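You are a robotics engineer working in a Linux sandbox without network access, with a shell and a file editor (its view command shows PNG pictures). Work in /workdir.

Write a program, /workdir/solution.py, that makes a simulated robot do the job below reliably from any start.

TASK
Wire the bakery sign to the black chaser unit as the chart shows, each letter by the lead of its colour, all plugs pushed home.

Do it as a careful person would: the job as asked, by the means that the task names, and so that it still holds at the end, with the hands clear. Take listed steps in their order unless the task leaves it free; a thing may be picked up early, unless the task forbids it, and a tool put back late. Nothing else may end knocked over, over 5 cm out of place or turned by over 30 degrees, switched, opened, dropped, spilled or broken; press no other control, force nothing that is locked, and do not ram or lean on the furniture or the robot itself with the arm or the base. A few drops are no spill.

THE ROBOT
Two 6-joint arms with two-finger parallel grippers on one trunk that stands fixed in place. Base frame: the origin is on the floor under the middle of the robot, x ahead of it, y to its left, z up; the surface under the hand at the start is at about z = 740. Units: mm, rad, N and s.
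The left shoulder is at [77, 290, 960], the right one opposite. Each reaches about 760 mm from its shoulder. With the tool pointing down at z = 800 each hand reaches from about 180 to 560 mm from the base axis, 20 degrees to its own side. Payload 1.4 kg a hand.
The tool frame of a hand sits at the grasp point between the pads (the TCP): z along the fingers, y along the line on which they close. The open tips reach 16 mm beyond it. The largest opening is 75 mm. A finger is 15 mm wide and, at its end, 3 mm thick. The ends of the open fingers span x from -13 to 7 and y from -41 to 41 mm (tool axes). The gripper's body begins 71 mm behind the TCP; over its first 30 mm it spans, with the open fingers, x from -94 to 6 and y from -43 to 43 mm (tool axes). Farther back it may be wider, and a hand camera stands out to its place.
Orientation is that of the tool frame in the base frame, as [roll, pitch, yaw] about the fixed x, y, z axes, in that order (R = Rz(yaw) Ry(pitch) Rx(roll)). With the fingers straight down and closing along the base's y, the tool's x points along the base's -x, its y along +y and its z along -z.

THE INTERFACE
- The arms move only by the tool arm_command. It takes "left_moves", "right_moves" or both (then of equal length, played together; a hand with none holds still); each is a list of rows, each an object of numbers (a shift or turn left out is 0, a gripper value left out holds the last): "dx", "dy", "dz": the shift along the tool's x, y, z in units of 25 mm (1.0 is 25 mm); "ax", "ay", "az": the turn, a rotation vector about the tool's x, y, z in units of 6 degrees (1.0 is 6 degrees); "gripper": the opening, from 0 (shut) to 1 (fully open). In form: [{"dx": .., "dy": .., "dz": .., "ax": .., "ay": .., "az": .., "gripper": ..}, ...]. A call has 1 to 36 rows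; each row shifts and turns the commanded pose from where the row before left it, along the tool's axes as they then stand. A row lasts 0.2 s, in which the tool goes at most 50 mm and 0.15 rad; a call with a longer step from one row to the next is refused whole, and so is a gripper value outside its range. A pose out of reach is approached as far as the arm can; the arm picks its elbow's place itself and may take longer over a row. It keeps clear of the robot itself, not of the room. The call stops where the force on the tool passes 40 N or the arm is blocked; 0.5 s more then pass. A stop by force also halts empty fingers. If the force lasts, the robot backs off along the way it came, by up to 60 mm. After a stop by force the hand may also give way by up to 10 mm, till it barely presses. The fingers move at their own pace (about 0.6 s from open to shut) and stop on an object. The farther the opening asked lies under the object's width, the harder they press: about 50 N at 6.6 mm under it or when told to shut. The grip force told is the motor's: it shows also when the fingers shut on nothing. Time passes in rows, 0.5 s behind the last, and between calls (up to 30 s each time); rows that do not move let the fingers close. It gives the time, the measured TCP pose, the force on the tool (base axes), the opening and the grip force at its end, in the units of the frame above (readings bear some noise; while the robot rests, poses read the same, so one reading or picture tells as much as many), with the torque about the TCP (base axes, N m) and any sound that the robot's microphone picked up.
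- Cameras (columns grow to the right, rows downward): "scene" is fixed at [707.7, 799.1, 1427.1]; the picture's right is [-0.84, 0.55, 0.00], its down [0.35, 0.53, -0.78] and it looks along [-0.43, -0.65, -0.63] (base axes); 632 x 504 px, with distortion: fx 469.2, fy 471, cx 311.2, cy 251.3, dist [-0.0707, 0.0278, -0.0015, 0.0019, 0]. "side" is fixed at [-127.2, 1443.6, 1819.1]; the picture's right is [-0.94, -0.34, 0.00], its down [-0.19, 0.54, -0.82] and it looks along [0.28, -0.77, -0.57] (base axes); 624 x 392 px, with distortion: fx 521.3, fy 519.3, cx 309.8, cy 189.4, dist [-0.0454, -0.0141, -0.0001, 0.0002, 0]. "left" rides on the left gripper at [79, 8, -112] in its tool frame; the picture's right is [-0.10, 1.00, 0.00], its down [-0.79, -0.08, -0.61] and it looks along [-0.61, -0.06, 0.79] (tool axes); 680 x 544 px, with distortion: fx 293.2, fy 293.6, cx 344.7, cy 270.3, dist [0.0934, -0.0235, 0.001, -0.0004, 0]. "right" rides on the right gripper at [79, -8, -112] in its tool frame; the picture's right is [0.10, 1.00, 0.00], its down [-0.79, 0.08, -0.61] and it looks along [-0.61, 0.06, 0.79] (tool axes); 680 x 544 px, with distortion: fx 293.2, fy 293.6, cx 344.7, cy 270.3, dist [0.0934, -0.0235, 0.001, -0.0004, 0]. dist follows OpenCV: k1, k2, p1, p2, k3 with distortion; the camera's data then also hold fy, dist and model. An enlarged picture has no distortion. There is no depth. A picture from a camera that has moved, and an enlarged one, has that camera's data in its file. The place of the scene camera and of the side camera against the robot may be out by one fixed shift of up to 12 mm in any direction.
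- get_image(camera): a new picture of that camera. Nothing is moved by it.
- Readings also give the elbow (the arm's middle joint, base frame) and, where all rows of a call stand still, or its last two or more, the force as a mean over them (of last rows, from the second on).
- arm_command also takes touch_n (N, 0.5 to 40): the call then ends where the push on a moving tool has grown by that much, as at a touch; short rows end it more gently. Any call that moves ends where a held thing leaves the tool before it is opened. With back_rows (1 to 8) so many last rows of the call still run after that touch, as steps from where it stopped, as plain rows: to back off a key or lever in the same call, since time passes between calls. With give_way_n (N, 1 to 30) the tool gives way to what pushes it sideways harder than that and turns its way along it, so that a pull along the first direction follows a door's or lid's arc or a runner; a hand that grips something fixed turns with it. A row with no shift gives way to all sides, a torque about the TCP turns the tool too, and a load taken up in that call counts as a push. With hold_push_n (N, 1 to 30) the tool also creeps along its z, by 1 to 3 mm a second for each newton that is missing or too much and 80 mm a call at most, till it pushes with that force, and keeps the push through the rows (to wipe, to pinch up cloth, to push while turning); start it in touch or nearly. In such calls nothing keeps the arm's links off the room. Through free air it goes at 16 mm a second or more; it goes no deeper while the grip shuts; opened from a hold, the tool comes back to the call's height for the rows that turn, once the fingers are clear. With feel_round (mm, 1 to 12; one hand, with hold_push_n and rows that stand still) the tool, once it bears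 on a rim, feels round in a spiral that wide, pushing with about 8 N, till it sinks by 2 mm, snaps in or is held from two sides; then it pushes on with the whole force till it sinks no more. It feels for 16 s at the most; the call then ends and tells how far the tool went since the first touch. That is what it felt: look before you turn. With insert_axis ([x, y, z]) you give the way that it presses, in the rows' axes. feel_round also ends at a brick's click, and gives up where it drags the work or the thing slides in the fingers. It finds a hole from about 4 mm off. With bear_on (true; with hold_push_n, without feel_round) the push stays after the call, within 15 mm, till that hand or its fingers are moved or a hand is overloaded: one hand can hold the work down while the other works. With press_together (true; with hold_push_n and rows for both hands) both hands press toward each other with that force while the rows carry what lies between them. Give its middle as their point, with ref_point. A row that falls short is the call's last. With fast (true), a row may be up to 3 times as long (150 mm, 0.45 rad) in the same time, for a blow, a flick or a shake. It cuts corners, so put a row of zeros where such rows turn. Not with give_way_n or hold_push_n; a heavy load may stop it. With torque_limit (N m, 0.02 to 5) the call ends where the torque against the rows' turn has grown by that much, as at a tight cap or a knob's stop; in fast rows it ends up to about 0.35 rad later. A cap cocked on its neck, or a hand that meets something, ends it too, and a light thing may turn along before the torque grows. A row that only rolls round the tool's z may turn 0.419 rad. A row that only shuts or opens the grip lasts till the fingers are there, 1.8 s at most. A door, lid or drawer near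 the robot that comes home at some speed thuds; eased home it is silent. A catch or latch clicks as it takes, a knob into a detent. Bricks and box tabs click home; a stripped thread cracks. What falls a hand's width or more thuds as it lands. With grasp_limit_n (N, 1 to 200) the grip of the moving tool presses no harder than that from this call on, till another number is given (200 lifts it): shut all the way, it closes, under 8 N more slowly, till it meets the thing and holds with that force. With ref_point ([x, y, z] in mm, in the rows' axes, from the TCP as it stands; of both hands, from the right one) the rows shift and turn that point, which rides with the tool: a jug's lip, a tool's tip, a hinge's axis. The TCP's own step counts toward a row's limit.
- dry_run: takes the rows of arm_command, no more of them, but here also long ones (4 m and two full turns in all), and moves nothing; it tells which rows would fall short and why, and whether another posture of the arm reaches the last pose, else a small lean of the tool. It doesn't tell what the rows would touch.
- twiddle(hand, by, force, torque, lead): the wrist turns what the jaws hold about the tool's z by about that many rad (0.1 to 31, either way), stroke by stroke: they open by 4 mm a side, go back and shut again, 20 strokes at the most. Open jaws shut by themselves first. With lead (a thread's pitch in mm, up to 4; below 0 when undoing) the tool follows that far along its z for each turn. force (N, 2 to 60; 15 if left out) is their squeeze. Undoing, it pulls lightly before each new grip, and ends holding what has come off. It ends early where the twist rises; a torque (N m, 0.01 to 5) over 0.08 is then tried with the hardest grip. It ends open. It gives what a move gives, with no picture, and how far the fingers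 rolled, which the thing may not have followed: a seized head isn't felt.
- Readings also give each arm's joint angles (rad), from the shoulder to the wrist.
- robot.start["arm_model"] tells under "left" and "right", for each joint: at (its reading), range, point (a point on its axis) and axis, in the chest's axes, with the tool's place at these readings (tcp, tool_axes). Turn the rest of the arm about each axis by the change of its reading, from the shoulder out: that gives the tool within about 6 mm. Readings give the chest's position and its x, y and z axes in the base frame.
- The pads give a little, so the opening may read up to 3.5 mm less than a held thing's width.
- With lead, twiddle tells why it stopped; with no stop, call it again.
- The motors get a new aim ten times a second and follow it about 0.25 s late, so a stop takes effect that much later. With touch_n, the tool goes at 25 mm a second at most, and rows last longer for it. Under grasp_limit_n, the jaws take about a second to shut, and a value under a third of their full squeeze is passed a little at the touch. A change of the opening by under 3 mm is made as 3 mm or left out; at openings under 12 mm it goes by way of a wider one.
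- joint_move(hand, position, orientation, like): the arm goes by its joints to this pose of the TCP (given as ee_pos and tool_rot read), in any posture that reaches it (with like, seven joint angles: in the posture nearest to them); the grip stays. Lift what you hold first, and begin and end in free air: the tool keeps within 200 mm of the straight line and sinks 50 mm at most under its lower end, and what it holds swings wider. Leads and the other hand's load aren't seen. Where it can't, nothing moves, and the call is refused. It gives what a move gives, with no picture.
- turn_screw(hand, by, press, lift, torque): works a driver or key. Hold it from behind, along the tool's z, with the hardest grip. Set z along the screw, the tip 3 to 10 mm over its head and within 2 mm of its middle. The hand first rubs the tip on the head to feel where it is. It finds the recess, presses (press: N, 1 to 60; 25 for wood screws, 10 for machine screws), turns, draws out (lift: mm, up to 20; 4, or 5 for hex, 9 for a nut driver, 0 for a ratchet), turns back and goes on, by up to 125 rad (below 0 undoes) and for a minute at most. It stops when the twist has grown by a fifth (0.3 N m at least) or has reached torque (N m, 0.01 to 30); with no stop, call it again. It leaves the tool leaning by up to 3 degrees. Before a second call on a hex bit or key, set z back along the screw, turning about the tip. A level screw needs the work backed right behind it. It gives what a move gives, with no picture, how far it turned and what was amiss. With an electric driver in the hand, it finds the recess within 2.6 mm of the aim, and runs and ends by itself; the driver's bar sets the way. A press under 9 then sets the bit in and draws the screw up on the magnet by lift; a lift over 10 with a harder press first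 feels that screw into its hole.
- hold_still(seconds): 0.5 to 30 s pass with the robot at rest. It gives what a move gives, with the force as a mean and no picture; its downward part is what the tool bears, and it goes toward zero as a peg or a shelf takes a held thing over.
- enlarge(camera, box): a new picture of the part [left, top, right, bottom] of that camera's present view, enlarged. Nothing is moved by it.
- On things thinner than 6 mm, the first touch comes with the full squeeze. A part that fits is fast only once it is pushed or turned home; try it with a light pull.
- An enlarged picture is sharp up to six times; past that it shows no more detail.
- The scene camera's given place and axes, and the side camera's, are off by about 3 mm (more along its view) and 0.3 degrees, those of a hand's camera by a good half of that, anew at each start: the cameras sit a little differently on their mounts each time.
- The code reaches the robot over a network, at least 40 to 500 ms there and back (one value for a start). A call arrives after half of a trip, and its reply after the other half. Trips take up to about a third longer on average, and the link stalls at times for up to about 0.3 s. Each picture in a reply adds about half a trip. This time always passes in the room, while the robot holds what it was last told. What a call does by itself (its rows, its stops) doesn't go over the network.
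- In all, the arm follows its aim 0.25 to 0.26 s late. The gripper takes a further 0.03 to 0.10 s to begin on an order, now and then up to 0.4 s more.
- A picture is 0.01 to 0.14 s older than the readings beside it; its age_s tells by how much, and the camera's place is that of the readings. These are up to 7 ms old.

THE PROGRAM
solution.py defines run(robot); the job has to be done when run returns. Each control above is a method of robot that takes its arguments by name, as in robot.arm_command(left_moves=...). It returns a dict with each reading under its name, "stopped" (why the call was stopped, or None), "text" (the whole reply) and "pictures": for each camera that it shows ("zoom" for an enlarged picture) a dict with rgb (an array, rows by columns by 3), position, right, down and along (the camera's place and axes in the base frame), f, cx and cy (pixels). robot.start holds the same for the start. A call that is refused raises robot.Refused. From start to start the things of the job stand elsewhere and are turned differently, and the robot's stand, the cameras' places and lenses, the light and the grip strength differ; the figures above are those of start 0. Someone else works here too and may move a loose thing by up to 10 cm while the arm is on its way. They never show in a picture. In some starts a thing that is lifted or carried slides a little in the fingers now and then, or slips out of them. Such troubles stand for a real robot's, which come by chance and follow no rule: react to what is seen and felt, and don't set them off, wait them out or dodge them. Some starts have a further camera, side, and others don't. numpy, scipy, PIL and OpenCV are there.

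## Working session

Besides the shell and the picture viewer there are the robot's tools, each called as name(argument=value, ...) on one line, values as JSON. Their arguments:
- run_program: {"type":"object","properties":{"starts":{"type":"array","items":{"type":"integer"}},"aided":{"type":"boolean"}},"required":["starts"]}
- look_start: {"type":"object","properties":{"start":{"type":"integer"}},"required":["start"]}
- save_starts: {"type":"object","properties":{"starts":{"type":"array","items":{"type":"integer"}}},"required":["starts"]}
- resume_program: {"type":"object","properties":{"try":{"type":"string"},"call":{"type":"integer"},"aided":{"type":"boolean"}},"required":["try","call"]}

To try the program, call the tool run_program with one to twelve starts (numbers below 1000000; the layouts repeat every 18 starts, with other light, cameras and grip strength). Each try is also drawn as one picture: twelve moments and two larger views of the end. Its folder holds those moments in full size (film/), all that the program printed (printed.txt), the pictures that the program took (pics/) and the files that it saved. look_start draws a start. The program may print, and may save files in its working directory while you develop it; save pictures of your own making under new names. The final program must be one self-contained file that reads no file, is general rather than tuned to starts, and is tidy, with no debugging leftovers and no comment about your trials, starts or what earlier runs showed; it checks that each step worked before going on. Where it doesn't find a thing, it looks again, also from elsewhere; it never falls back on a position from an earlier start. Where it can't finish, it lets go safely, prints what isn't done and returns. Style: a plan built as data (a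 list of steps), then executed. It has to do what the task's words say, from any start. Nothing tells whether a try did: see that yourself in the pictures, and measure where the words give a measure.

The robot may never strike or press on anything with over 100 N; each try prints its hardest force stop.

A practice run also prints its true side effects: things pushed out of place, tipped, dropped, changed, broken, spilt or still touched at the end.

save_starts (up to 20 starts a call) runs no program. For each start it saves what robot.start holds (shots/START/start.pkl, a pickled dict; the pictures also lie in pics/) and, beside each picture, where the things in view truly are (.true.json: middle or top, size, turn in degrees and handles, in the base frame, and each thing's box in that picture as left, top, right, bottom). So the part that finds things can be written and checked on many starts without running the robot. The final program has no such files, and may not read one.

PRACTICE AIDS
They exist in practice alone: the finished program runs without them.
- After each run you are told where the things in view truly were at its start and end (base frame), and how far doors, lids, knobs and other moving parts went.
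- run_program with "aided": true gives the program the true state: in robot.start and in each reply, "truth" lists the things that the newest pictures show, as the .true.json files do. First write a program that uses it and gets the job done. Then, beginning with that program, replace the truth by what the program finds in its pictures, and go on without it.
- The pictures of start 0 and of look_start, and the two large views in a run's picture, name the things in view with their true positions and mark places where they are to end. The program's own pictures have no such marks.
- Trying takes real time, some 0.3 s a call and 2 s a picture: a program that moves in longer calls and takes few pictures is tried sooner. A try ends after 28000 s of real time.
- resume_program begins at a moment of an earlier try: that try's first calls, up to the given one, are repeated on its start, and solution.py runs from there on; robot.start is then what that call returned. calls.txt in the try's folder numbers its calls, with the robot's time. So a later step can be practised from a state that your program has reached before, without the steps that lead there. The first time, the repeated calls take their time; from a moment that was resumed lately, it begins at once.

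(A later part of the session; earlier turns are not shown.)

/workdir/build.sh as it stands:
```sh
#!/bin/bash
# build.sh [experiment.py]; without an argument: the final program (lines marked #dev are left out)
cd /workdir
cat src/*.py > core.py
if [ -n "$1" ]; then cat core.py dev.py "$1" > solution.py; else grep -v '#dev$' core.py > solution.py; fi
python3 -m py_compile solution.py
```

```bash
cd /workdir; cat src/55_pin.py src/60_job.py
```

```text
# ---------------------------------------------------------------- feeling for a socket

PIN = PIN_END - BODY[0]
TEST_PUSH = 7.0
# Each shove is a force (N) and how far the plug is rocked meanwhile (degrees).
SHOVES = {"chaser": ((13, 0), (17, 2), (21, 3), (25, 4), (29, 4), (32, 6)),
          "sign": ((13, 0), (16, 3), (19, 4), (21, 4), (22, 7), (23, 4))}
ROCKING = np.array([(0, 0), (1, 0), (0, 0.6), (-1, 0), (0, -0.6), (0.5, 0), (0, 0)])


class Pin:
    """A held plug's pin at a socket. Places are a depth along the socket and two figures across it, as read."""

    def __init__(self, cell, arm, mouth):
        self.cell, self.arm, self.mouth = cell, arm, mouth
        self.nose = apply(cell.hold, X * PIN_END)
        self.snaps = cell.snaps

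    def at(self, depth, across=(0, 0), lean=(0, 0)):
        axes = (self.mouth @ frame(axes=turn(np.radians(np.r_[0, lean]))) @ inv(self.cell.hold))[:3, :3]
        return frame(apply(self.mouth, np.r_[depth, across]) - axes @ self.nose, axes)

    @property
    def tip(self):
        return apply(inv(self.mouth) @ self.arm.pose, self.nose)

    @property
    def snapped(self):
        return self.cell.snaps > self.snaps

    def push(self, poses, forces, step=10):
        """Goes through poses while pushing along the socket, and gives the depth at the end."""
        self.cell.go(self.arm, *poses, step=step, swing=0.06, push=np.outer(forces, self.mouth[:3, 0]), point=self.nose)
        return self.tip[0]

    def land(self, depth, across):
        """Sets the pin down lightly on a face that lies at about a depth."""
        self.draw_out(depth)
        self.cell.go(self.arm, self.at(min(self.tip[0], depth - 5), self.tip[1:]), self.at(depth - 4, across), step=7)
        self.cell.check_grip(self.arm)
        self.push([self.at(depth + 1, across)], [0.5], step=2.5)
        return self.tip

    def draw_out(self, face):
        for pull in (2, 5, 8, 12):
            if self.tip[0] > face + 3.5:
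                self.push([self.at(face - 4, self.tip[1:])] * 2, [-pull, 0])

    def back_off(self):
        self.draw_out(1.0)
        self.cell.go(self.arm, self.at(min(self.tip[0], -8), self.tip[1:]), self.at(-20), step=8)

    def feel_face(self):
        """The depth of the face beside the socket, under a light push and under the test push."""
        beside = np.array([7.0, 0])
        self.cell.go(self.arm, self.at(-9, beside), step=10)
        landed = self.land(-1, beside)
        face = self.push([self.at(landed[0] + 2, landed[1:])], [2])
        pressed = self.push([self.at(face + 2, landed[1:])], [TEST_PUSH])
        log('face: landed', landed, 'light %.1f pressed %.1f' % (face, pressed), self.tip, self.arm.force)  #dev
        return face, pressed

    def push_home(self, face, across, shoves):
        """Shoves harder and harder till the plug snaps in or turns out not to be in the socket."""
        for force, rock in shoves:
            poses = [self.at(face + PIN - 1, across, lean) for lean in (rock * ROCKING if rock else np.zeros((3, 2)))]
            while force > 10 and any(posture(self.arm, pose, force * self.mouth[:3, 0], 0) is None for pose in poses[:5]):
                force -= 2
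            depth = self.push(poses + poses[-1:], [force] * len(poses) + [2], step=18) - face
            log('   shove %d: depth %.1f' % (force, depth), self.tip, self.arm.width)  #dev
            self.cell.check_grip(self.arm)
            if self.snapped or (depth < 1.5 and force > shoves[0][0]):
                break
            across = (across + self.tip[1:]) / 2
        STATS.append('%d%s' % (force, '' if self.snapped else '!'))  #dev
        return depth

    def seek(self, shoves, tries=14):
        """Tries the likeliest places for the socket in turn. Tells whether the plug went home."""
        face, pressed = self.feel_face()
        sight = self.cell.hold[:3, :3].T @ unit(self.nose - LENS)
        places = grid(Y, Z, 6, 0.25)[:, 1:]
        off = np.linalg.norm((places - 0.6 * np.clip(face, -3, 3) * sight[1:] / sight[0]) / (1.1, 1.4), axis=1)
        belief = np.exp(-0.5 * off ** 2) + 0.04 * np.exp(-0.125 * off ** 2)
        side, trim = int(np.sqrt(len(places))), np.zeros(2)
        for _ in range(tries):
            across = places[cv2.GaussianBlur(belief.reshape(side, side), (0, 0), 3.5).argmax()]
            landed = self.land(face, across + trim)[1:]
            trim = np.clip(trim + 0.4 * (across - landed), -2, 2)
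            gain = self.push([self.at(face + 2, landed)], [TEST_PUSH]) - pressed
            log('peck', across, 'landed', landed, 'gain %.1f' % gain, self.tip)  #dev
            STATS.append('.')  #dev
            if gain > 1.0:
                depth = self.push_home(face, landed, shoves)
                if self.snapped or depth > PIN - 2:
                    self.push([self.at(self.tip[0], self.tip[1:])], [0.5])
                    return True
                if depth > 3.5:
                    return False
            belief *= 1 - 0.9 * np.exp(-(np.linalg.norm(places - landed, axis=1) / 1.5) ** 4)
        return False


# ---------------------------------------------------------------- handling the leads

# A way of taking a lying plug: its pin toward the camera (way -1) or away from it (way 1), the hand's tilt and roll,
# how far behind the plug's middle the pads come, and how far they are open.
Take = namedtuple("Take", "way tilt roll back opening")
TAKES = {"chaser": [Take(-1, tilt, 0, 10.5, opening) for opening in (30, 24)
                    for tilt in (-10, -5, -15, -20, 0, -25, -30, 5)],
         "sign": [Take(1, tilt, roll, 4.6, opening) for opening in (30, 24)
                  for roll in (0, -8, 8, -15, 15) for tilt in (22, 26, 30, 18)]}
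ANY_TAKE = [Take(way, tilt, roll, back, opening) for back, opening in ((5, 26), (12, 22), (23, 18), (37, 16))
            for roll in (0, -15, 15) for tilt in (15, 30, 0, 45, -15, -30) for way in (1, -1)]


class Hands(Cell):
    """Moves the hands about the rig, and finds, takes and sets down plugs."""

    def __init__(self, robot):
        super().__init__(robot)
        self.plugged = set()
        self.litter = np.zeros((0, 3))
        self.hold = None
        self.widths = (0, 0)

    @property
    def floor(self):
        return self.rig[2, 3] - CHASER_TOP

    def local(self, points):
        return apply(inv(self.rig), points)

    def boxes(self):
        """The fixtures and the plugs that are in, in the rig's frame."""
        return np.array(list(FIXTURES) + [lead.socket(end) + PLUG_BOXES[end] for end, lead in self.plugged])

    def gap(self, pose, points):
        """How far points that ride with a pose keep from the rig."""
        return least_gap(apply(inv(self.rig) @ pose, points), self.boxes())

    def lead_gap(self, points):
        """How far points of the rig's frame keep, as seen from above, from the leads that are in at both ends."""
        runs = [line([lead.socket("chaser"), lead.socket("sign") - 30 * X]) for end, lead in self.plugged if end == "sign"]
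        return min((np.linalg.norm((run[:, None] - points)[..., :2], axis=2).min() for run in runs), default=99.0)

    def fits(self, arm, pose, width=13, push=(0, 0, 0), gap=1.5):
        if self.gap(pose, hand_points(width)) < gap:
            return False
        joints = posture(arm, pose, push)
        return joints is not None and self.gap(pose, wrist_points(arm, joints)) > WRIST_RADIUS + gap

    def in_sight(self, eye, points):
        return ~hidden_by(self.local(points), self.local(eye), self.boxes() + [[-2], [2]]) \
            & ~hidden_by(points, eye, [CHEST_PLATE + [[-6], [6]]])

    def bearing(self, arm, point):
        """The yaw at which an arm reaches straight out to a point of the rig."""
        return heading(self.rig[:3, :3].T @ (apply(self.rig, point) - arm.base))

    def nearest_first(self, point):
        return sorted(self.arms.values(), key=lambda arm: np.linalg.norm(point - arm.base))

    def raised(self, arm, pose, height):
        """The pose lifted to a height over the rig, leant outward as far as the reach calls for."""
        lifted = moved(pose, Z * max(0.0, self.rig[2, 3] + height - pose[2, 3]))
        across = unit(np.cross(lifted[:3, 3] - arm.base, Z))
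        for lean in list(range(0, 73, 6)) + [-6, -12, -18]:
            leant = about(lifted[:3, 3], across * np.radians(lean)) @ lifted
            if posture(arm, leant) is not None:
                return leant
        raise Trouble("the %s arm can't lift its hand there" % arm.name)

    def aloft(self, arm, point, tilt=20):
        """A pose over a point of the rig, with the hand reaching straight out."""
        return self.raised(arm, self.at_rig(point, self.bearing(arm, point), tilt), -99)

    def travel(self, arm, target, height=CRUISE, **options):
        """Up, across and down to a pose."""
        first, last = self.raised(arm, arm.pose, height), self.raised(arm, target, height)
        joints = (posture(arm, first) + posture(arm, last)) / 2
        middle = frame((first[:3, 3] + last[:3, 3]) / 2, arm.chain(joints)[0][:3, :3])
        vias = [middle] if apart(first, last)[1] > 60 and posture(arm, middle) is not None else []
        self.go(arm, first, *vias, last, target, **options)

    def rest(self, arm):
        if apart(arm.pose, arm.home)[0] > 20:
            self.travel(arm, arm.home, step=45, grip=75)

    def make_way(self, arm):
        for other in self.arms.values():
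            if other is not arm:
                self.rest(other)

    # ------------------------------------------------------------ finding a plug

    def look_from(self, place):
        """A picture from above a place of the rig, by the nearer hand."""
        point = np.r_[place, 185.0]
        arm = self.nearest_first(apply(self.rig, point))[0]
        point[0] = max(point[0], arm.home[0, 3] - 20 - self.rig[0, 3])
        pose = self.raised(arm, self.at_rig(point, self.bearing(arm, point) / 3, -6), 0)
        if apart(arm.pose, pose)[0] > 20:
            self.make_way(arm)
            self.travel(arm, pose, step=45, grip=75)
        view = self.look(arm)
        self.sight(view)
        return view

    def likely_plugs(self, view, colour):
        return lying_plugs(view, colour, self.floor + BODY[2], lambda points: self.in_sight(view.pose[:3, 3], points))

    def survey(self, place, colour, wanted):
        """The loose plugs of a colour that are seen from above a place, of those that are wanted."""
        view = self.look_from(place)
        litter = clutter(view, self.floor + 2)
        self.litter = litter[self.in_sight(view.pose[:3, 3], litter)]
        found = [(score, plug) for score, plug in self.likely_plugs(view, colour)
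                 if score > 0.45 and wanted(plug) and self.in_sight(view.pose[:3, 3], plug[:3, 3])]
        log('survey', view.arm.name, colour, [('%.2f' % s, pd(self, p)) for s, p in found], truth_rig(self, colour))  #dev
        for score, plug in found[:4]:
            plug = plug if score > 0.9 else self.close_look(view.arm, colour, plug, 0.8)
            if plug is not None:
                yield plug

    def room_at(self, plug):
        """How far the nearest cable keeps from a plug's place."""
        points = apply(inv(plug), self.litter)[:, :2]
        return np.hypot(points[:, 0] - np.clip(points[:, 0], -25, 20), points[:, 1]).min(initial=99.0)

    def close_look(self, arm, colour, plug, least):
        """A lying plug's pose from an enlarged picture, or None if it isn't there."""
        view = self.look_at(arm, plug, 22)
        tinted = tint(view, colour)
        score, pose = match_lying(view, tinted, plug[:3, 3], heading(plug[:3, 0]) + np.arange(0, 360, 10), 16)
        quality, pose = fit_plug(view, tinted, pose, np.array([0.01, 0.03, 0.1, 3, 3, 0.3]))
        log('close look %.2f q %.2f' % (score, quality), pd(self, pose), 'moved', pose[:3, 3] - plug[:3, 3])  #dev
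        return lying(pose[:3, 3], heading(pose[:3, 0])) if score > least else None

    # ------------------------------------------------------------ taking a plug and setting it down

    def grasp(self, plug, take, rise=1.0):
        """The hand's pose for a lying plug, with the fingertips so far above the bench."""
        middle, axis = plug[:3, 3], plug[:3, 0]
        rolled = about(middle, axis * np.radians(take.roll))
        pose = rolled @ hand_pose(middle, heading(take.way * axis), take.tilt)
        lowest = apply(pose, fingers(take.opening))[:, 2].min()
        pose = moved(pose, rolled[:3, 2] * (self.floor + rise - lowest) / rolled[2, 2])
        return moved(pose, -axis * ((apply(pose, PAD) - middle) @ axis + take.back))

    def can_take(self, arm, plug, take):
        pose = self.grasp(plug, take)
        above = moved(pose, Z * 30)
        return not hidden_by(apply(plug, X * PIN_END), apply(above, arm.eye[:3, 3]), [CHEST_PLATE + [[-10], [10]]]) \
            and self.fits(arm, pose, take.opening) and posture(arm, above) is not None

    def roomy(self, plug, takes):
        """The takes for which a hand has room at a lying plug; those that leave little come last."""
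        gaps = np.array([self.gap(self.grasp(plug, take), hand_points(take.opening)) for take in takes])
        return [takes[i] for i in np.argsort(-np.minimum(gaps, 5), kind="stable") if gaps[i] > 1.5]

    def pick(self, arm, colour, plug, take):
        """Takes a lying plug and lifts it a little."""
        self.make_way(arm)
        self.travel(arm, moved(self.grasp(plug, take), Z * 30), step=35, grip=take.opening)
        seen = self.close_look(arm, colour, plug, 0.65)
        if seen is None or apart(seen, plug)[1] > 35:
            raise Trouble("the plug is not where it was")
        by_body = take.back < BODY[0]
        self.widths = (10.5, 14) if by_body else (2, 14)
        for rise in (1.0, 4.5):
            pose = self.grasp(seen, take, rise) @ frame(-Y * arm.middle)
            self.go(arm, moved(pose, Z * 12), step=10)
            self.go(arm, moved(pose, Z * 2), step=6)
            self.settle(arm, pose, within=1.2, degrees=2, tries=2)
            self.grip(arm, 0, grasp_limit_n=12)
            log('shut', arm.width, 'off', arm.pose[:3, 3] - pose[:3, 3])  #dev
            if self.widths[0] + 0.5 < arm.width < self.widths[1]:
                break
            self.grip(arm, take.opening)
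        else:
            raise Trouble("the fingers did not close on the plug")
        if by_body:
            self.grip(arm, 0, grasp_limit_n=200)
        self.hold = as_held(inv(arm.pose) @ seen)
        self.go(arm, moved(pose, Z * 25), step=12)
        self.check_grip(arm)

    def check_grip(self, arm):
        if not self.widths[0] < arm.width < self.widths[1]:
            self.hold = None
            raise Trouble("the plug has left the fingers")

    def measure(self, arm, colour, least, most):
        """Finds the held plug, at an angle from least to most, in an enlarged picture. Gives the match's score."""
        self.check_grip(arm)
        view = self.look_at(arm, arm.pose @ self.hold, 18)
        score, hold = held_plug(view, colour, arm.pose, self.hold, np.arange(least, most + 1, 5), 9)
        log('in hand %.2f' % score, hd(hold), 'tip', apply(hold, X * PIN_END), 'guess', hd(self.hold))  #dev
        if score > 0.55:
            self.hold = hold
        if score > 0.75:
            arm.middle += 0.5 * (hold[1, 3] - arm.middle)
        return score

    def let_go(self, arm):
        self.grip(arm, 24)
        self.hold = None
        self.go(arm, moved(arm.pose, Z * 45), step=12)

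    def set_down(self, arm, pose, height=50):
        """Carries the held plug to a pose of the hand, lowered till the plug or the fingers meet the bench, and lets go."""
        points = np.vstack([fingers(24), apply(self.hold, np.vstack([CORNERS * BODY, X * PIN_END]))])
        pose = moved(pose, Z * (self.floor + 1 - apply(pose, points)[:, 2].min()))
        self.travel(arm, moved(pose, Z * 12), height, step=20)
        self.go(arm, pose, step=5)
        self.let_go(arm)
```

```bash
cd /workdir; cat src/70_wire.py src/80_run.py dev.py ew.py
```

```text
# ---------------------------------------------------------------- plugging a lead in

WALL = FIXTURES[0, 1, 0]
PIVOT_SITE = 112.0
PIVOT_REST = 24.0
# The free plug of a hanging lead is so far ahead of the hand, and meets the bench with the hand at this height.
HANG_AHEAD, HANG_HEIGHT = 57.0, 212.0


class Job(Hands):
    """Plugs the leads in."""

    def __init__(self, robot):
        super().__init__(robot)
        self.sides = {}
        self.laid = {}

    # ------------------------------------------------------------ turning a plug in the fingers

    def pivot_path(self, arm, lead, hold, tilt):
        """Poses that roll the plug against the chaser's wall until the fingers meet that wall at a tilt."""
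        y = lead.socket("chaser")[1] if ("sign", lead) in self.plugged else PIVOT_SITE * arm.side
        length = np.linalg.norm((apply(hold, X * PIN_END) - PAD)[[0, 2]])
        first = np.clip(held_angle(hold) - 55, tilt, 32)
        poses = []
        for share in np.linspace(0, 1, 5):
            slope = np.radians(np.interp(share, (0, 1), (min(90 - held_angle(hold) + first, 60), 78)))
            height = np.interp(share, (0, 1), (5 - CHASER_TOP, 3 - length)) + length * np.sin(slope)
            point = [WALL + 2 + length * np.cos(slope), y, height]
            poses.append(self.at_rig(point, 0, np.interp(share, (0, 1), (first, tilt))) @ frame(-PAD))
        return poses

    def pivot_tilt(self, arm, lead):
        """The least tilt at the wall after which an arm can bring a plug to its socket in the chaser, or None."""
        for tilt in (0, 5, 10, 15):
            path = self.pivot_path(arm, lead, held(5.5, 12, 80), tilt)
            holds = [held(-4, 20, tilt + PIVOT_REST + off) for off in (-4, 2)]
            if all(posture(arm, pose) is not None for pose in (path[0], moved(path[-1], 12 * self.rig[:3, 0]))) \
                    and all(self.spin_for(arm, "chaser", lead, hold) is not None for hold in holds):
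                return tilt
        return None

    def pivot(self, arm, lead):
        """Turns the held plug until its pin points nearly along the fingers."""
        forward, tilt = self.rig[:3, 0], self.pivot_tilt(arm, lead)
        x, y, _ = self.local(arm.pose[:3, 3])
        start = moved(self.pivot_path(arm, lead, self.hold, tilt)[0], 25 * forward + 15 * Z)
        self.go(arm, self.raised(arm, arm.pose, CRUISE), step=25)
        if ("sign", lead) not in self.plugged:
            self.go(arm, self.aloft(arm, np.array([min(x, 30), y, 250])), step=25)
        self.check_grip(arm)
        self.go(arm, self.raised(arm, start, 70), start, step=20)
        self.measure(arm, lead.colour, held_angle(self.hold), held_angle(self.hold))
        path = self.pivot_path(arm, lead, self.hold, tilt)
        self.go(arm, moved(path[0], 12 * forward), step=10)
        self.go(arm, moved(path[0], 2 * forward), step=5)
        for _ in range(2):
            self.grip(arm, 0, grasp_limit_n=1)
        self.go(arm, *path, step=3, swing=0.06, push=-np.outer([0.5, 1.5, 2, 2.5, 3], forward), point=PAD)
        log('pivoted', self.local(apply(arm.pose, PAD)), arm.width)  #dev
        self.grip(arm, 0, grasp_limit_n=200)
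        away = self.raised(arm, moved(path[-1], 28 * forward + 18 * Z), -99)
        self.go(arm, moved(path[-1], 12 * forward), away, step=8)
        self.hold = about(PAD, Y * np.radians(tilt + PIVOT_REST - held_angle(self.hold))) @ self.hold
        self.measure(arm, lead.colour, 0, 90)
        if held_angle(self.hold) > 52 or self.spin_for(arm, "chaser", lead, self.hold) is None:
            raise Trouble("the plug does not turn in the fingers")

    # ------------------------------------------------------------ laying out a lead's free end

    def berths(self, end, lead, directions=()):
        """Places on the bench, clear of the rig, where a lead's plug for one end may lie."""
        if end == "chaser":
            spots = [(np.array([x, y, 0]), 180) for x in range(-80, 121, 40) for y in range(-400, 401, 40)]
        else:
            spots = [(lead.socket("chaser") + reach * toward(angle), angle)
                     for reach in (125, 145, 165, 190, 215) for angle in range(-180, 180, 10)]
        for place, angle in spots:
            if ("sign", lead) in self.plugged and np.linalg.norm(place - lead.socket("sign")) > 230:
                continue
            for direction in (angle, *directions):
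                berth = self.rig @ lying(place + Z * (BODY[2] - CHASER_TOP), direction)
                if abs(wrapped(direction - angle)) < 65 and self.gap(berth, SPINE) > 22:
                    yield berth

    def crowding(self, berth):
        """A cost for how near a lying plug is to the rig and to the leads that are in."""
        return -min(self.gap(berth, SPINE), 50) - min(self.lead_gap(self.local(apply(berth, SPINE))), 60)

    def hanging(self, arm, place, height, tilt):
        """The hand's pose with which the free plug of a hanging lead is over a place."""
        yaw = self.bearing(arm, place)
        return self.at_rig(place * [1, 1, 0] - HANG_AHEAD * toward(yaw) + Z * height, yaw, tilt)

    def landing(self, arm, lead):
        """Where to lay a lead's free plug so that it can be taken for the sign, and the hand's tilt for that."""
        socket = lead.socket("chaser")
        done = {lead.colour} | {other.colour for _, other in self.plugged}
        strewn = {side for colour, side in self.sides.items() if colour not in done}

        def cost(berth):
            place = self.local(berth[:3, 3])
            reach = (place - socket) * [1, 1, 0]
            return (abs(np.linalg.norm(reach) - 190) / 4 + abs(wrapped(heading(reach) - 65 * np.sign(socket[1]))) / 8
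                    + (np.sign(place[1]) in strewn) * max(0.0, abs(place[1]) - 200) / 2
                    + self.crowding(berth) - min(self.lead_gap(line([socket + 0.3 * reach, place])), 35))

        for berth in sorted(self.berths("sign", lead), key=cost):
            place = self.local(berth[:3, 3])
            for tilt in (25, 35, 48):
                if posture(arm, self.hanging(arm, place, HANG_HEIGHT + 25, tilt)) is not None:
                    if self.option("sign", lead, berth, self.arms.values()):
                        return place, tilt
                    break
        return socket + 110 * toward(40 * np.sign(socket[1])), 48

    def lay_out(self, arm, lead):
        """Lifts the lead till it hangs, lands its free plug, and draws it out toward the chaser's socket."""
        place, tilt = self.landing(arm, lead)
        log('landing', place, tilt)  #dev
        self.laid[lead] = place
        top = self.aloft(arm, np.array([40, 150 * arm.side, 300]), tilt)
        touch = self.raised(arm, self.hanging(arm, place, HANG_HEIGHT - 4, tilt), 0)
        self.go(arm, self.raised(arm, arm.pose, CRUISE), top, step=25)
        self.go(arm, self.raised(arm, touch, 290), step=16)
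        self.check_grip(arm)
        mouth = self.mouth("chaser", lead, self.spin_for(arm, "chaser", lead, self.hold))
        over = self.raised(arm, mouth @ frame(X * -PIN_END) @ inv(self.hold), 100)
        away = self.rig[:3, :3] @ unit((lead.socket("chaser") - place) * [1, 1, 0])
        sinking = [frame(touch[:3, 3] + out * away - down * Z, between(touch, over, down / 150)[:3, :3])
                   for out, down in ((40, 40), (85, 80))]
        self.go(arm, touch, *(self.raised(arm, pose, 0) for pose in sinking), over, step=12)

    # ------------------------------------------------------------ putting a held plug into its socket

    def mouth(self, end, lead, spin=0.0):
        """A socket's mouth, with x pointing in; spin is the hand's yaw over the chaser and its roll at the sign."""
        if end == "chaser":
            return self.rig @ frame(lead.socket(end), turn(Z * np.radians(spin)) @ np.array([-Z, Y, X]).T)
        return self.rig @ frame(lead.socket(end), turn(X * np.radians(spin)))

    def spin_for(self, arm, end, lead, hold):
        """The spin of a way into a socket that the arm can manage with this hold, or None."""
        if end == "chaser":
            spins = self.bearing(arm, lead.socket(end)) + np.array([0, -15, 15, -30, 30, -45, -60]) * arm.side
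        else:
            spins = np.array([0, -12, -24, 12]) * arm.side
        for spin in spins:
            mouth = self.mouth(end, lead, spin)
            home, outside = (mouth @ frame(X * -gap) @ inv(hold) for gap in (BODY[0], PIN_END + 20))
            if self.fits(arm, home, push=mouth[:3, 0] * SHOVES[end][3][0], gap=0.5) and self.fits(arm, outside):
                return spin
        return None

    def insert(self, arm, end, lead):
        """Feels for the socket with the pin and pushes the plug home. Tells whether it got there."""
        spin = self.spin_for(arm, end, lead, self.hold)
        if spin is None:
            raise Trouble("the %s arm has no way to the socket" % arm.name)
        pin = Pin(self, arm, self.mouth(end, lead, spin))
        way = line(self.local([arm.pose[:3, 3], pin.at(-20)[:3, 3]]))
        clear = self.lead_gap(way) > 30 and way[0, 0] > 0
        self.travel(arm, pin.at(-20), height=60 if end == "chaser" else 30 if clear else 150, step=20)
        self.sight(self.look(arm))
        pin.mouth = self.mouth(end, lead, spin)
        log('insert', arm.name, end, 'spin %.0f' % spin)  #dev
        if pin.seek(SHOVES[end]):
            return True
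        pin.back_off()
        return False

    # ------------------------------------------------------------ one end of a lead

    def option(self, end, lead, plug, arms):
        """One of some arms and a way of taking a lying plug from which it can be brought to its socket, or None."""
        takes = self.roomy(plug, TAKES[end])[:12]
        for arm in (arm for arm in self.nearest_first(plug[:3, 3]) if arm in arms):
            for take in takes:
                hold = as_held(inv(self.grasp(plug, take)) @ plug)
                if self.can_take(arm, plug, take) and (end == "chaser" or self.spin_for(arm, end, lead, hold) is not None):
                    return arm, take
        return None

    def lookouts(self, end, lead):
        """Places from which to look for a lead's loose plug, the likeliest first."""
        y = lead.socket("chaser")[1]
        if end == "chaser" and ("sign", lead) not in self.plugged:
            side = self.sides.get(lead.colour, 1)
            places = [(0, 335), (40, 210), (90, 420), (-30, 0), (0, -335), (40, -210), (-70, 250), (120, 0)]
            return [(x, out * side) for x, out in places]
        first = [self.laid[lead][:2] - (25, 0)] if lead in self.laid else []
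        return first + [(x, y + np.sign(y) * out) for x, out in ((60, 60), (0, 200), (60, -110), (-70, 0), (120, 190))]

    def find(self, end, lead):
        """The loose plugs of a lead, as they are found."""
        found = []
        fixed = [lead.socket(end) for end in ("chaser", "sign") if (end, lead) in self.plugged]

        def wanted(plug):
            return all(apart(plug, other)[0] > 30 for other in found) \
                and all(np.linalg.norm(self.local(plug[:3, 3]) - socket) < 320 for socket in fixed)

        for place in self.lookouts(end, lead):
            for plug in self.survey(place, lead.colour, wanted):
                found.append(plug)
                yield plug
                if len(found) + len(fixed) == 2:
                    return

    def shift(self, end, lead, plugs, arms):
        """Moves a plug that can't be taken for its socket as it lies to a free place where it can."""
        for plug in plugs:
            takes = [(arm, take) for take in self.roomy(plug, ANY_TAKE)[:60] for arm in self.nearest_first(plug[:3, 3])]
            takes = list(islice(((arm, take) for arm, take in takes if self.can_take(arm, plug, take)), 4))

            def cost(berth):
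                distance, angle = apart(berth, plug)
                return abs(distance - 50) / 3 + angle / 3 - min(self.room_at(berth), 25) + self.crowding(berth)

            directions = heading(self.rig[:3, :3].T @ plug[:3, 0]) + np.array([0, -30, 30, -70, 70, -120, 120])
            for berth in sorted(self.berths(end, lead, directions) if takes else [], key=cost)[:200]:
                arm, take = next(((arm, take) for arm, take in takes if self.can_take(arm, berth, take)), (None, None))
                if take and self.option(end, lead, berth, arms):
                    log('shift', arm.name, take, 'to', pd(self, berth))  #dev
                    STATS.append('s')  #dev
                    self.pick(arm, lead.colour, plug, take)
                    self.set_down(arm, self.grasp(berth, take))
                    self.laid[lead] = self.local(berth[:3, 3])
                    return
        raise Trouble("the plug lies where no hand can move it")

    def put_down(self, arm, end, lead):
        """Lays a held plug at the nearest free place."""
        def cost(berth):
            return np.linalg.norm((berth - arm.pose)[:2, 3]) / 4 + self.crowding(berth)

        takes = [Take(-1, tilt, 0, 8, 30) if held_angle(self.hold) > 0 else Take(1, tilt + 35, 0, 8, 30) for tilt in (-10, 5)]
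        for berth in sorted(self.berths(end, lead), key=cost):
            for take in takes:
                if self.can_take(arm, berth, take):
                    self.set_down(arm, self.grasp(berth, take), CRUISE)
                    self.laid[lead] = self.local(berth[:3, 3])
                    return

    def plug_in(self, end, lead, move_first):
        """One go at a socket: finds a plug, takes it and puts it in, or moves it to where it can be taken."""
        arms = [arm for arm in self.arms.values() if end == "sign" or self.pivot_tilt(arm, lead) is not None]
        plugs, option = [], None
        for plug in self.find(end, lead):
            plugs.append(plug)
            option = self.option(end, lead, plug, arms)
            if option:
                break
        if not plugs:
            raise Trouble("no loose plug of this colour is to be seen")
        if option is None or move_first:
            self.shift(end, lead, plugs[-1:] if option else sorted(plugs, key=lambda plug: plug[0, 3]), arms)
            return
        arm, take = option
        log('take', arm.name, take)  #dev
        self.pick(arm, lead.colour, plugs[-1], take)
        if end == "chaser":
            self.pivot(arm, lead)
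            if ("sign", lead) not in self.plugged:
                self.lay_out(arm, lead)
        for attempt in range(3):
            angle, spread = held_angle(self.hold), 15 if end == "chaser" or attempt else 0
            self.measure(arm, lead.colour, angle - spread, angle + spread)
            if self.insert(arm, end, lead):
                self.plugged.add((end, lead))
                self.let_go(arm)
                return
            self.go(arm, moved(arm.pose, self.rig[:3, :3] @ ([60, 0, 0] if end == "chaser" else [-20, 0, 0])), step=12)
        raise Trouble("the plug does not go in")


# ---------------------------------------------------------------- the plan

LETTERS = "BAKERY"
Step = namedtuple("Step", "name action arguments", defaults=[()])


class Wiring(Job):
    """The steps of the job."""

    def __init__(self, robot):
        super().__init__(robot)
        self.leads = []

    def learn_rig(self):
        for arm in self.arms.values():
            self.park(arm)
        first = self.find_rig()
        for arm in sorted(self.arms.values(), key=lambda arm: arm is not first):
            self.tour(arm)
            self.park(arm)

    def read_chart(self):
        for (x, y, z), tilt in (((70, 0, 260), 72), ((110, 60, 280), 68)):
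            for arm in self.nearest_first(self.rig[:3, 3]):
                self.make_way(arm)
                self.travel(arm, self.raised(arm, self.at_rig([x, y * arm.side, z], 0, tilt), 0), step=45)
                self.leads = chart_leads(self.zoom(arm, apply(self.rig @ CHART, CORNERS * (260, 160, 0))), self.rig)
                if self.leads:
                    return
        raise Trouble("the chart can't be read")

    def spot_leads(self):
        """Notes on which side each lead lies."""
        best = dict.fromkeys(COLOURS, 0.5)
        for x, y in ((0, 335), (40, 210)):
            for side in SIDE.values():
                view = self.look_from((x, y * side))
                for colour in (colour for colour in COLOURS if best[colour] < 0.9):
                    for score, plug in self.likely_plugs(view, colour)[:1]:
                        if score > best[colour]:
                            best[colour], self.sides[colour] = score, np.sign(self.local(plug[:3, 3])[1])
            if min(best.values()) > 0.7:
                break
        log('sides', self.sides, best)  #dev

    def wiring_steps(self):
        """From the middle of the chaser outward, as plugs are turned against its wall beside the end sockets."""
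        def rank(lead):
            arm = self.arms["left" if self.sides.get(lead.colour, 1) > 0 else "right"]
            socket = lead.socket("chaser")
            return abs(socket[1]), -np.linalg.norm(apply(self.rig, socket) - arm.base)

        return [Step(name % (lead.colour, label), self.wire, (end, lead)) for lead in sorted(self.leads, key=rank)
                for end, name, label in (("chaser", "plug the %s lead into output %d", lead.output + 1),
                                         ("sign", "plug the %s lead into letter %s", LETTERS[lead.letter]))]

    def recover(self, end, lead):
        """Lays down whatever a hand still holds."""
        for arm in self.arms.values():
            if self.hold is not None and self.widths[0] < arm.width < self.widths[1]:
                self.put_down(arm, end, lead)
            if arm.width < 15:
                self.let_go(arm)

    def wire(self, end, lead):
        if end == "sign" and ("chaser", lead) not in self.plugged:
            raise Trouble("its other end is not in")
        misses = 0
        for _ in range(9):
            if (end, lead) in self.plugged:
                return
            try:
                self.plug_in(end, lead, move_first=misses == 2)
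                misses = 0
            except (Trouble, self.robot.Refused) as trouble:
                print("%s lead, %s end: %s" % (lead.colour, end, trouble))
                log('TROUBLE', trouble)  #dev
                STATS.append('T')  #dev
                misses += 1
                self.recover(end, lead)
                if misses > 3:
                    break
        if (end, lead) not in self.plugged:
            raise Trouble("it did not come off in several goes")

    def withdraw(self):
        for arm in self.arms.values():
            self.rest(arm)

# ---- development only
import pickle, time as _time, traceback as _tb
np.set_printoptions(precision=1, suppress=True, linewidth=200)
_LOG = []
RESUME = None
def log(*a):
    _LOG.append('%4d ' % len(REC.calls) + ' '.join(('%.2f' % x if isinstance(x, float) else str(x)) for x in a))
def _pack(r):
    r = dict(r)
    if r.get('pictures'): r['pictures'] = {c: dict(p, rgb=None, png=cv2.imencode('.png', p['rgb'])[1]) for c, p in r['pictures'].items()}
    return r
def _unpack(r):
    r = dict(r)
    if r.get('pictures'): r['pictures'] = {c: dict(p, rgb=cv2.imdecode(p['png'], 1)) for c, p in r['pictures'].items()}
    return r
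class Recorder:
    def __init__(s, robot):
        s._r = robot; s.start = robot.start; s.Refused = robot.Refused; s.calls = []; s.old = []; s.time = 0
        if RESUME:
            d = pickle.load(open('/workdir/runs/%s/rec.pkl' % RESUME[0], 'rb')); s.start = d['start']; s.old = d['calls'][:RESUME[1]]
        s.truth = s.start.get('truth')
    def __getattr__(s, name):
        def call(**k):
            if len(s.calls) < len(s.old):
                n, k, r = s.old[len(s.calls)]
                assert n == name, 'replay diverged at %d: %s, not %s' % (len(s.calls) + 1, name, n)
                s.calls.append((n, k, r)); r = _unpack(r)
            else:
                r = getattr(s._r, name)(**k)
                s.calls.append((name, k, _pack(r)))
            if r.get('truth') and r.get('pictures'): s.truth = r['truth']
            if 'time' in r: s.time = r['time']
            if r.get('stopped'): log('   [stopped: %s]' % r['stopped'])
            for line in r.get('text', '').split('\n'):
                if 'time' in r and line.split(':')[0] not in ('time', 'chest position', 'chest axes', 'stopped') and not line.startswith(('left_', 'right_', 'hardest press', 'stops so far', 'stopped in')) and 'joints allow' not in line: log('   [%s]' % line[:300])
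            return r
        return call
    def save(s):
        pickle.dump(dict(start=s.start, calls=s.calls), open('rec.pkl', 'wb'))
        open('log.txt', 'w').write('\n'.join(_LOG) + '\n')
def wrap(fn):
    def run(robot):
        rec = Recorder(robot); globals()['REC'] = rec
        try: fn(rec)
        except Exception:
            log(_tb.format_exc()); print(_tb.format_exc()[-600:])
        finally: rec.save()
    return run
def true_plugs(colour):
    return sorted([t for t in REC.truth if t['name'] == colour + ' barrel plug'], key=lambda t: t['centre'][0])
def box_round(view, point, mm):
    uv = view.pixels(point); half = max(57, mm * view.lens[0, 0] / np.linalg.norm(point - view.pose[:3, 3]))
    return [uv[0] - half, uv[1] - half * .8, uv[0] + half, uv[1] + half * .8]
def zoom(c, arm, point, mm):
    v = View(REC.start['pictures'][arm.name]); v.pose = arm.pose @ arm.eye @ arm.seat
    b = np.clip(box_round(v, np.array(point, float), mm), 0, [679, 543, 679, 543])
    return c.look(arm, b)
def aim(arm, eye, at, up=Z):
    """tool pose whose camera is at eye and looks at a point (12 degrees above the fingertips in the picture)"""
    z = unit(np.array(at, float) - eye); x = unit(np.cross(up, z)); y = np.cross(z, x)
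    return frame(eye, np.array([x, y, z]).T) @ frame((0, 0, 0), turn(X * -0.35)) @ inv(arm.eye)
def st(arm, tag=''):
    p = arm.pose; e = Rotation.from_matrix(p[:3, :3] @ np.diag([-1., 1, -1])).as_euler('ZYX', degrees=True)
    log(tag, arm.name, p[:3, 3], e * [1, -1, 1], 'F', arm.force, 'w', arm.width)
def hd(H): return 'c %s g %.1f' % (H[:3, 3], held_angle(H))
def pd(c, P): Q = inv(c.rig) @ P; return 'rig %s h %.0f' % (Q[:3, 3], heading(Q[:3, 0]))
def truth_rig(c, colour):
    return [np.round(apply(inv(c.rig), t['centre'])) for t in true_plugs(colour)] if REC.truth else None
def begin(robot):
    c = Job(robot)
    for a in c.arms.values(): c.park(a)
    first = c.find_rig()
    for a in [first] + [a for a in c.arms.values() if a is not first]:
        c.tour(a); c.park(a)
    return c, c.arms['left'], c.arms['right']

def tr(c, colour):
    c.robot.get_image(camera='scene')
    return ['%s %s' % (np.round(c.local(t['centre'])), t.get('turn_deg', t.get('turn', ''))) for t in true_plugs(colour)]
def tt(c, colour, cam='scene'):
    c.robot.get_image(camera=cam)
    log('   truth', [(t['centre'], t['tilt'], t['yaw']) for t in true_plugs(colour)])
STATS = []
def verdict(c):
    seen = {}
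    def take():
        for col in COLOURS:
            for t in true_plugs(col): seen[col, tuple(np.round(np.array(t['centre']) / 6))] = t
    c.robot.get_image(camera='scene'); take()
    for a in c.arms.values():
        c.make_way(a)
        for place, yaw, tilt in (([30, 70, 190], 0, 0), ([30, 230, 120], -40, 10), ([90, 130, 110], 0, 0)):
            c.travel(a, c.raised(a, c.at_rig(np.multiply(place, (1, a.side, 1)), yaw * a.side, tilt), 0), height=170, step=45); v = c.look(a); take()
            c.zoom(a, apply(c.rig, [[-20, 20 * a.side, 0], [-20, 130 * a.side, 40], [174, 240 * a.side, 0], [174, 20 * a.side, 0]])); take()
    c.make_way(None)
    ups = np.array([t['centre'] for t in seen.values() if t['tilt'] < 15 and 784 < t['centre'][2] < 798])
    rig = c.rig.copy()
    if len(ups):
        q = c.local(ups); rig = moved(rig, rig[:3, :3] @ [q[:, 0].mean(), np.mean((q[:, 1]) % 40 - 20), 0])
        if len(ups) > 2: rig = about(ups.mean(0), Z * -np.polyfit(q[:, 1], q[:, 0], 1)[0]) @ rig
    out, good = [], 0
    for letter, col, o in c.leads:
        ps = [apply(inv(rig), t['centre']) for (cc, _), t in seen.items() if cc == col]
        ch = [p[2] + rig[2, 3] - 788 for p in ps if np.hypot(*(p - CHASER_SOCKETS[o])[:2]) < 5 and p[2] > 0]
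        sg = [160.5 - p[0] for p in ps if np.hypot(*(p - SIGN_SOCKETS[letter])[1:]) < 6 and p[0] > 140]
        out.append('%s %s/%s' % (col[0], '%.0f' % ch[0] if ch else 'X', '%.1f' % sg[0] if sg else 'X' if len(ps) > len(ch) else '?'))
        good += bool(ch and ch[0] < 1.2) + bool(sg and sg[0] < 1.8)
    print('VERDICT %d/12' % good, ' '.join(out)); log('VERDICT %d/12' % good, ' '.join(out))
def whole(robot):
    c = Wiring(robot)
    c.learn_rig(); c.read_chart(); c.spot_leads(); log('rig', c.rig[:3, 3])
    try:
        for step in c.wiring_steps():
            end, lead = step.arguments
            log('=====', end, lead.colour, 't=%.0f' % REC.time); STATS.append(' %s%s:' % (lead.colour[0], end[0].upper()))
            try: step.action(*step.arguments)
            except Trouble as t: print('FAILED', end, lead.colour, t); log('FAILED', t)
        c.withdraw()
    finally: print(''.join(STATS)); log(''.join(STATS))
    verdict(c)
run = wrap(whole)
```

```bash
cd /workdir; cat a27.py; cat replay.py; nproc; sed -i 's|abs(wrapped(heading(reach) - 65 \* np.sign(socket\[1\]))) / 8|abs(wrapped(heading(reach) - 65 * np.sign(socket[1]))) / 3|' src/70_wire.py; ./build.sh ew.py; time python3 a27.py
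```

```text
"""landings for rig places"""
import pickle, numpy as np, replay, time
m=replay.load('solution.py'); m.REC=type('R',(),dict(calls=[],truth=None,time=0))
st=pickle.load(open('shots/0/start.pkl','rb'))
for rx,ry in ((270,-20),(275,40),(280,95),(330,-70),(335,40),(338,120),(390,30),(385,100)):
    c=m.Wiring(type('R',(),dict(start=st))()); c.rig=m.frame([rx,ry,776])
    c.leads=[m.Lead(k,col,k) for k,col in enumerate(("green", "red", "yellow", "blue", "white", "orange"))]
    c.sides=dict(green=-1,red=1,yellow=-1,blue=1,white=1,orange=-1); out=[]; t0=time.time()
    for s in c.wiring_steps():
        end,lead=s.arguments
        if end=='chaser':
            a=c.arms['left' if c.sides[lead.colour]>0 else 'right']; p,t=c.landing(a,lead)
            o=c.option('sign',lead,c.rig@m.lying(p,m.heading(p-lead.socket('chaser'))),c.arms.values())
            out.append('%s(%d,%d)t%d p%s %s'%(lead.colour[0],p[0],p[1],t,c.pivot_tilt(a,lead),o[0].name[0] if o else '-'))
        c.plugged.add((end,lead))
    print((rx,ry),' '.join(out),'%.0fs'%(time.time()-t0))
import pickle, cv2, numpy as np, importlib.util, sys
class End(BaseException): pass
class Fake:
    class Refused(Exception): pass
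    def __init__(s, folder, stop=None):
        d=pickle.load(open(folder+'/rec.pkl','rb')); s.start=d['start']; s.calls=d['calls']; s.i=0; s.stop=stop
    def __getattr__(s,name):
        def call(**k):
            if s.i>=len(s.calls) or (s.stop and s.i>=s.stop): raise End()
            n,kk,r=s.calls[s.i]; s.i+=1
            if n!=name: print('replay diverged at',s.i,n,name); raise End()
            return unpack(r)
        return call
def unpack(r):
    r=dict(r)
    if r.get('pictures'): r['pictures']={c:dict(p,rgb=cv2.imdecode(p['png'],1)) for c,p in r['pictures'].items()}
    return r
def load(path):
    sp=importlib.util.spec_from_file_location('sol',path); m=importlib.util.module_from_spec(sp); sp.loader.exec_module(m); return m
def views(folder, m, errors=None):
    """All pictures of a run as Views with the arms' state, numbered by call."""
    f=Fake(folder); arms={n:m.Arm(n,f.start) for n in m.SIDE}; out={}
    if errors:
        for n in arms: arms[n].errors=errors[n]
    for i,(n,k,r) in enumerate(f.calls):
        if 'left_ee_pos' in r:
            for a in arms.values(): a.read(r)
        if r.get('pictures') and k.get('camera') in arms:
            r=unpack(r); v=m.View(list(r['pictures'].values())[0]); a=arms[k['camera']]
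            v.arm,v.parts=a,a.error_motions(a.joints); v.pose=a.camera(v)[0]; v.truth=r.get('truth'); v.tools={n:b.pose for n,b in arms.items()}; v.width=a.width; v.zoom=n=='enlarge'
            out[i+1]=v
    return out
def save(name,im): cv2.imwrite(name,np.clip(im,0,255).astype(np.uint8)[...,::-1] if im.ndim==3 else np.clip(im,0,255).astype(np.uint8))
2
(270, -20) b(95,-184)t35 p0 r y(95,184)t25 p0 l w(106,-186)t35 p0 r r(95,224)t25 p0 l g(95,264)t48 p0 l o(64,-278)t25 p0 r 1s
(275, 40) y(95,184)t48 p0 l b(95,-184)t25 p0 r w(106,-186)t25 p0 r r(95,224)t25 p0 l g(82,242)t48 p0 l o(64,-278)t25 p0 r 1s
(280, 95) y(95,184)t48 p0 l b(95,-184)t25 p0 r w(106,-186)t25 p0 r r(95,224)t25 p0 l g(42,217)t48 p0 l o(64,-278)t25 p0 r 2s
(330, -70) b(95,-184)t48 p0 r y(95,184)t25 p0 l w(56,-215)t48 p0 r r(95,224)t25 p0 l g(95,264)t48 p0 l o(64,-278)t25 p0 r 1s
(335, 40) y(95,184)t48 p0 l b(95,-184)t35 p0 r w(106,-186)t35 p0 r r(95,224)t25 p0 l g(72,225)t48 p0 l o(64,-278)t25 p0 r 1s
(338, 120) y(111,113)t48 p0 l b(95,-184)t25 p0 r w(106,-186)t25 p0 r r(95,224)t25 p0 l g(-62,208)t48 p10 l o(64,-278)t25 p0 r 6s
(390, 30) y(95,184)t48 p0 l b(95,-184)t48 p0 r w(106,-186)t48 p0 r r(95,224)t25 p0 l g(-64,278)t48 p0 l o(64,-278)t25 p0 r 1s
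(385, 100) y(-145,142)t35 p0 r b(95,-184)t35 p0 r w(106,-186)t35 p0 r r(95,224)t25 p0 l g(-164,5)t25 p10 l o(64,-278)t25 p0 r 7s
real	0m21.212s
user	0m21.185s
sys	0m0.062s
```

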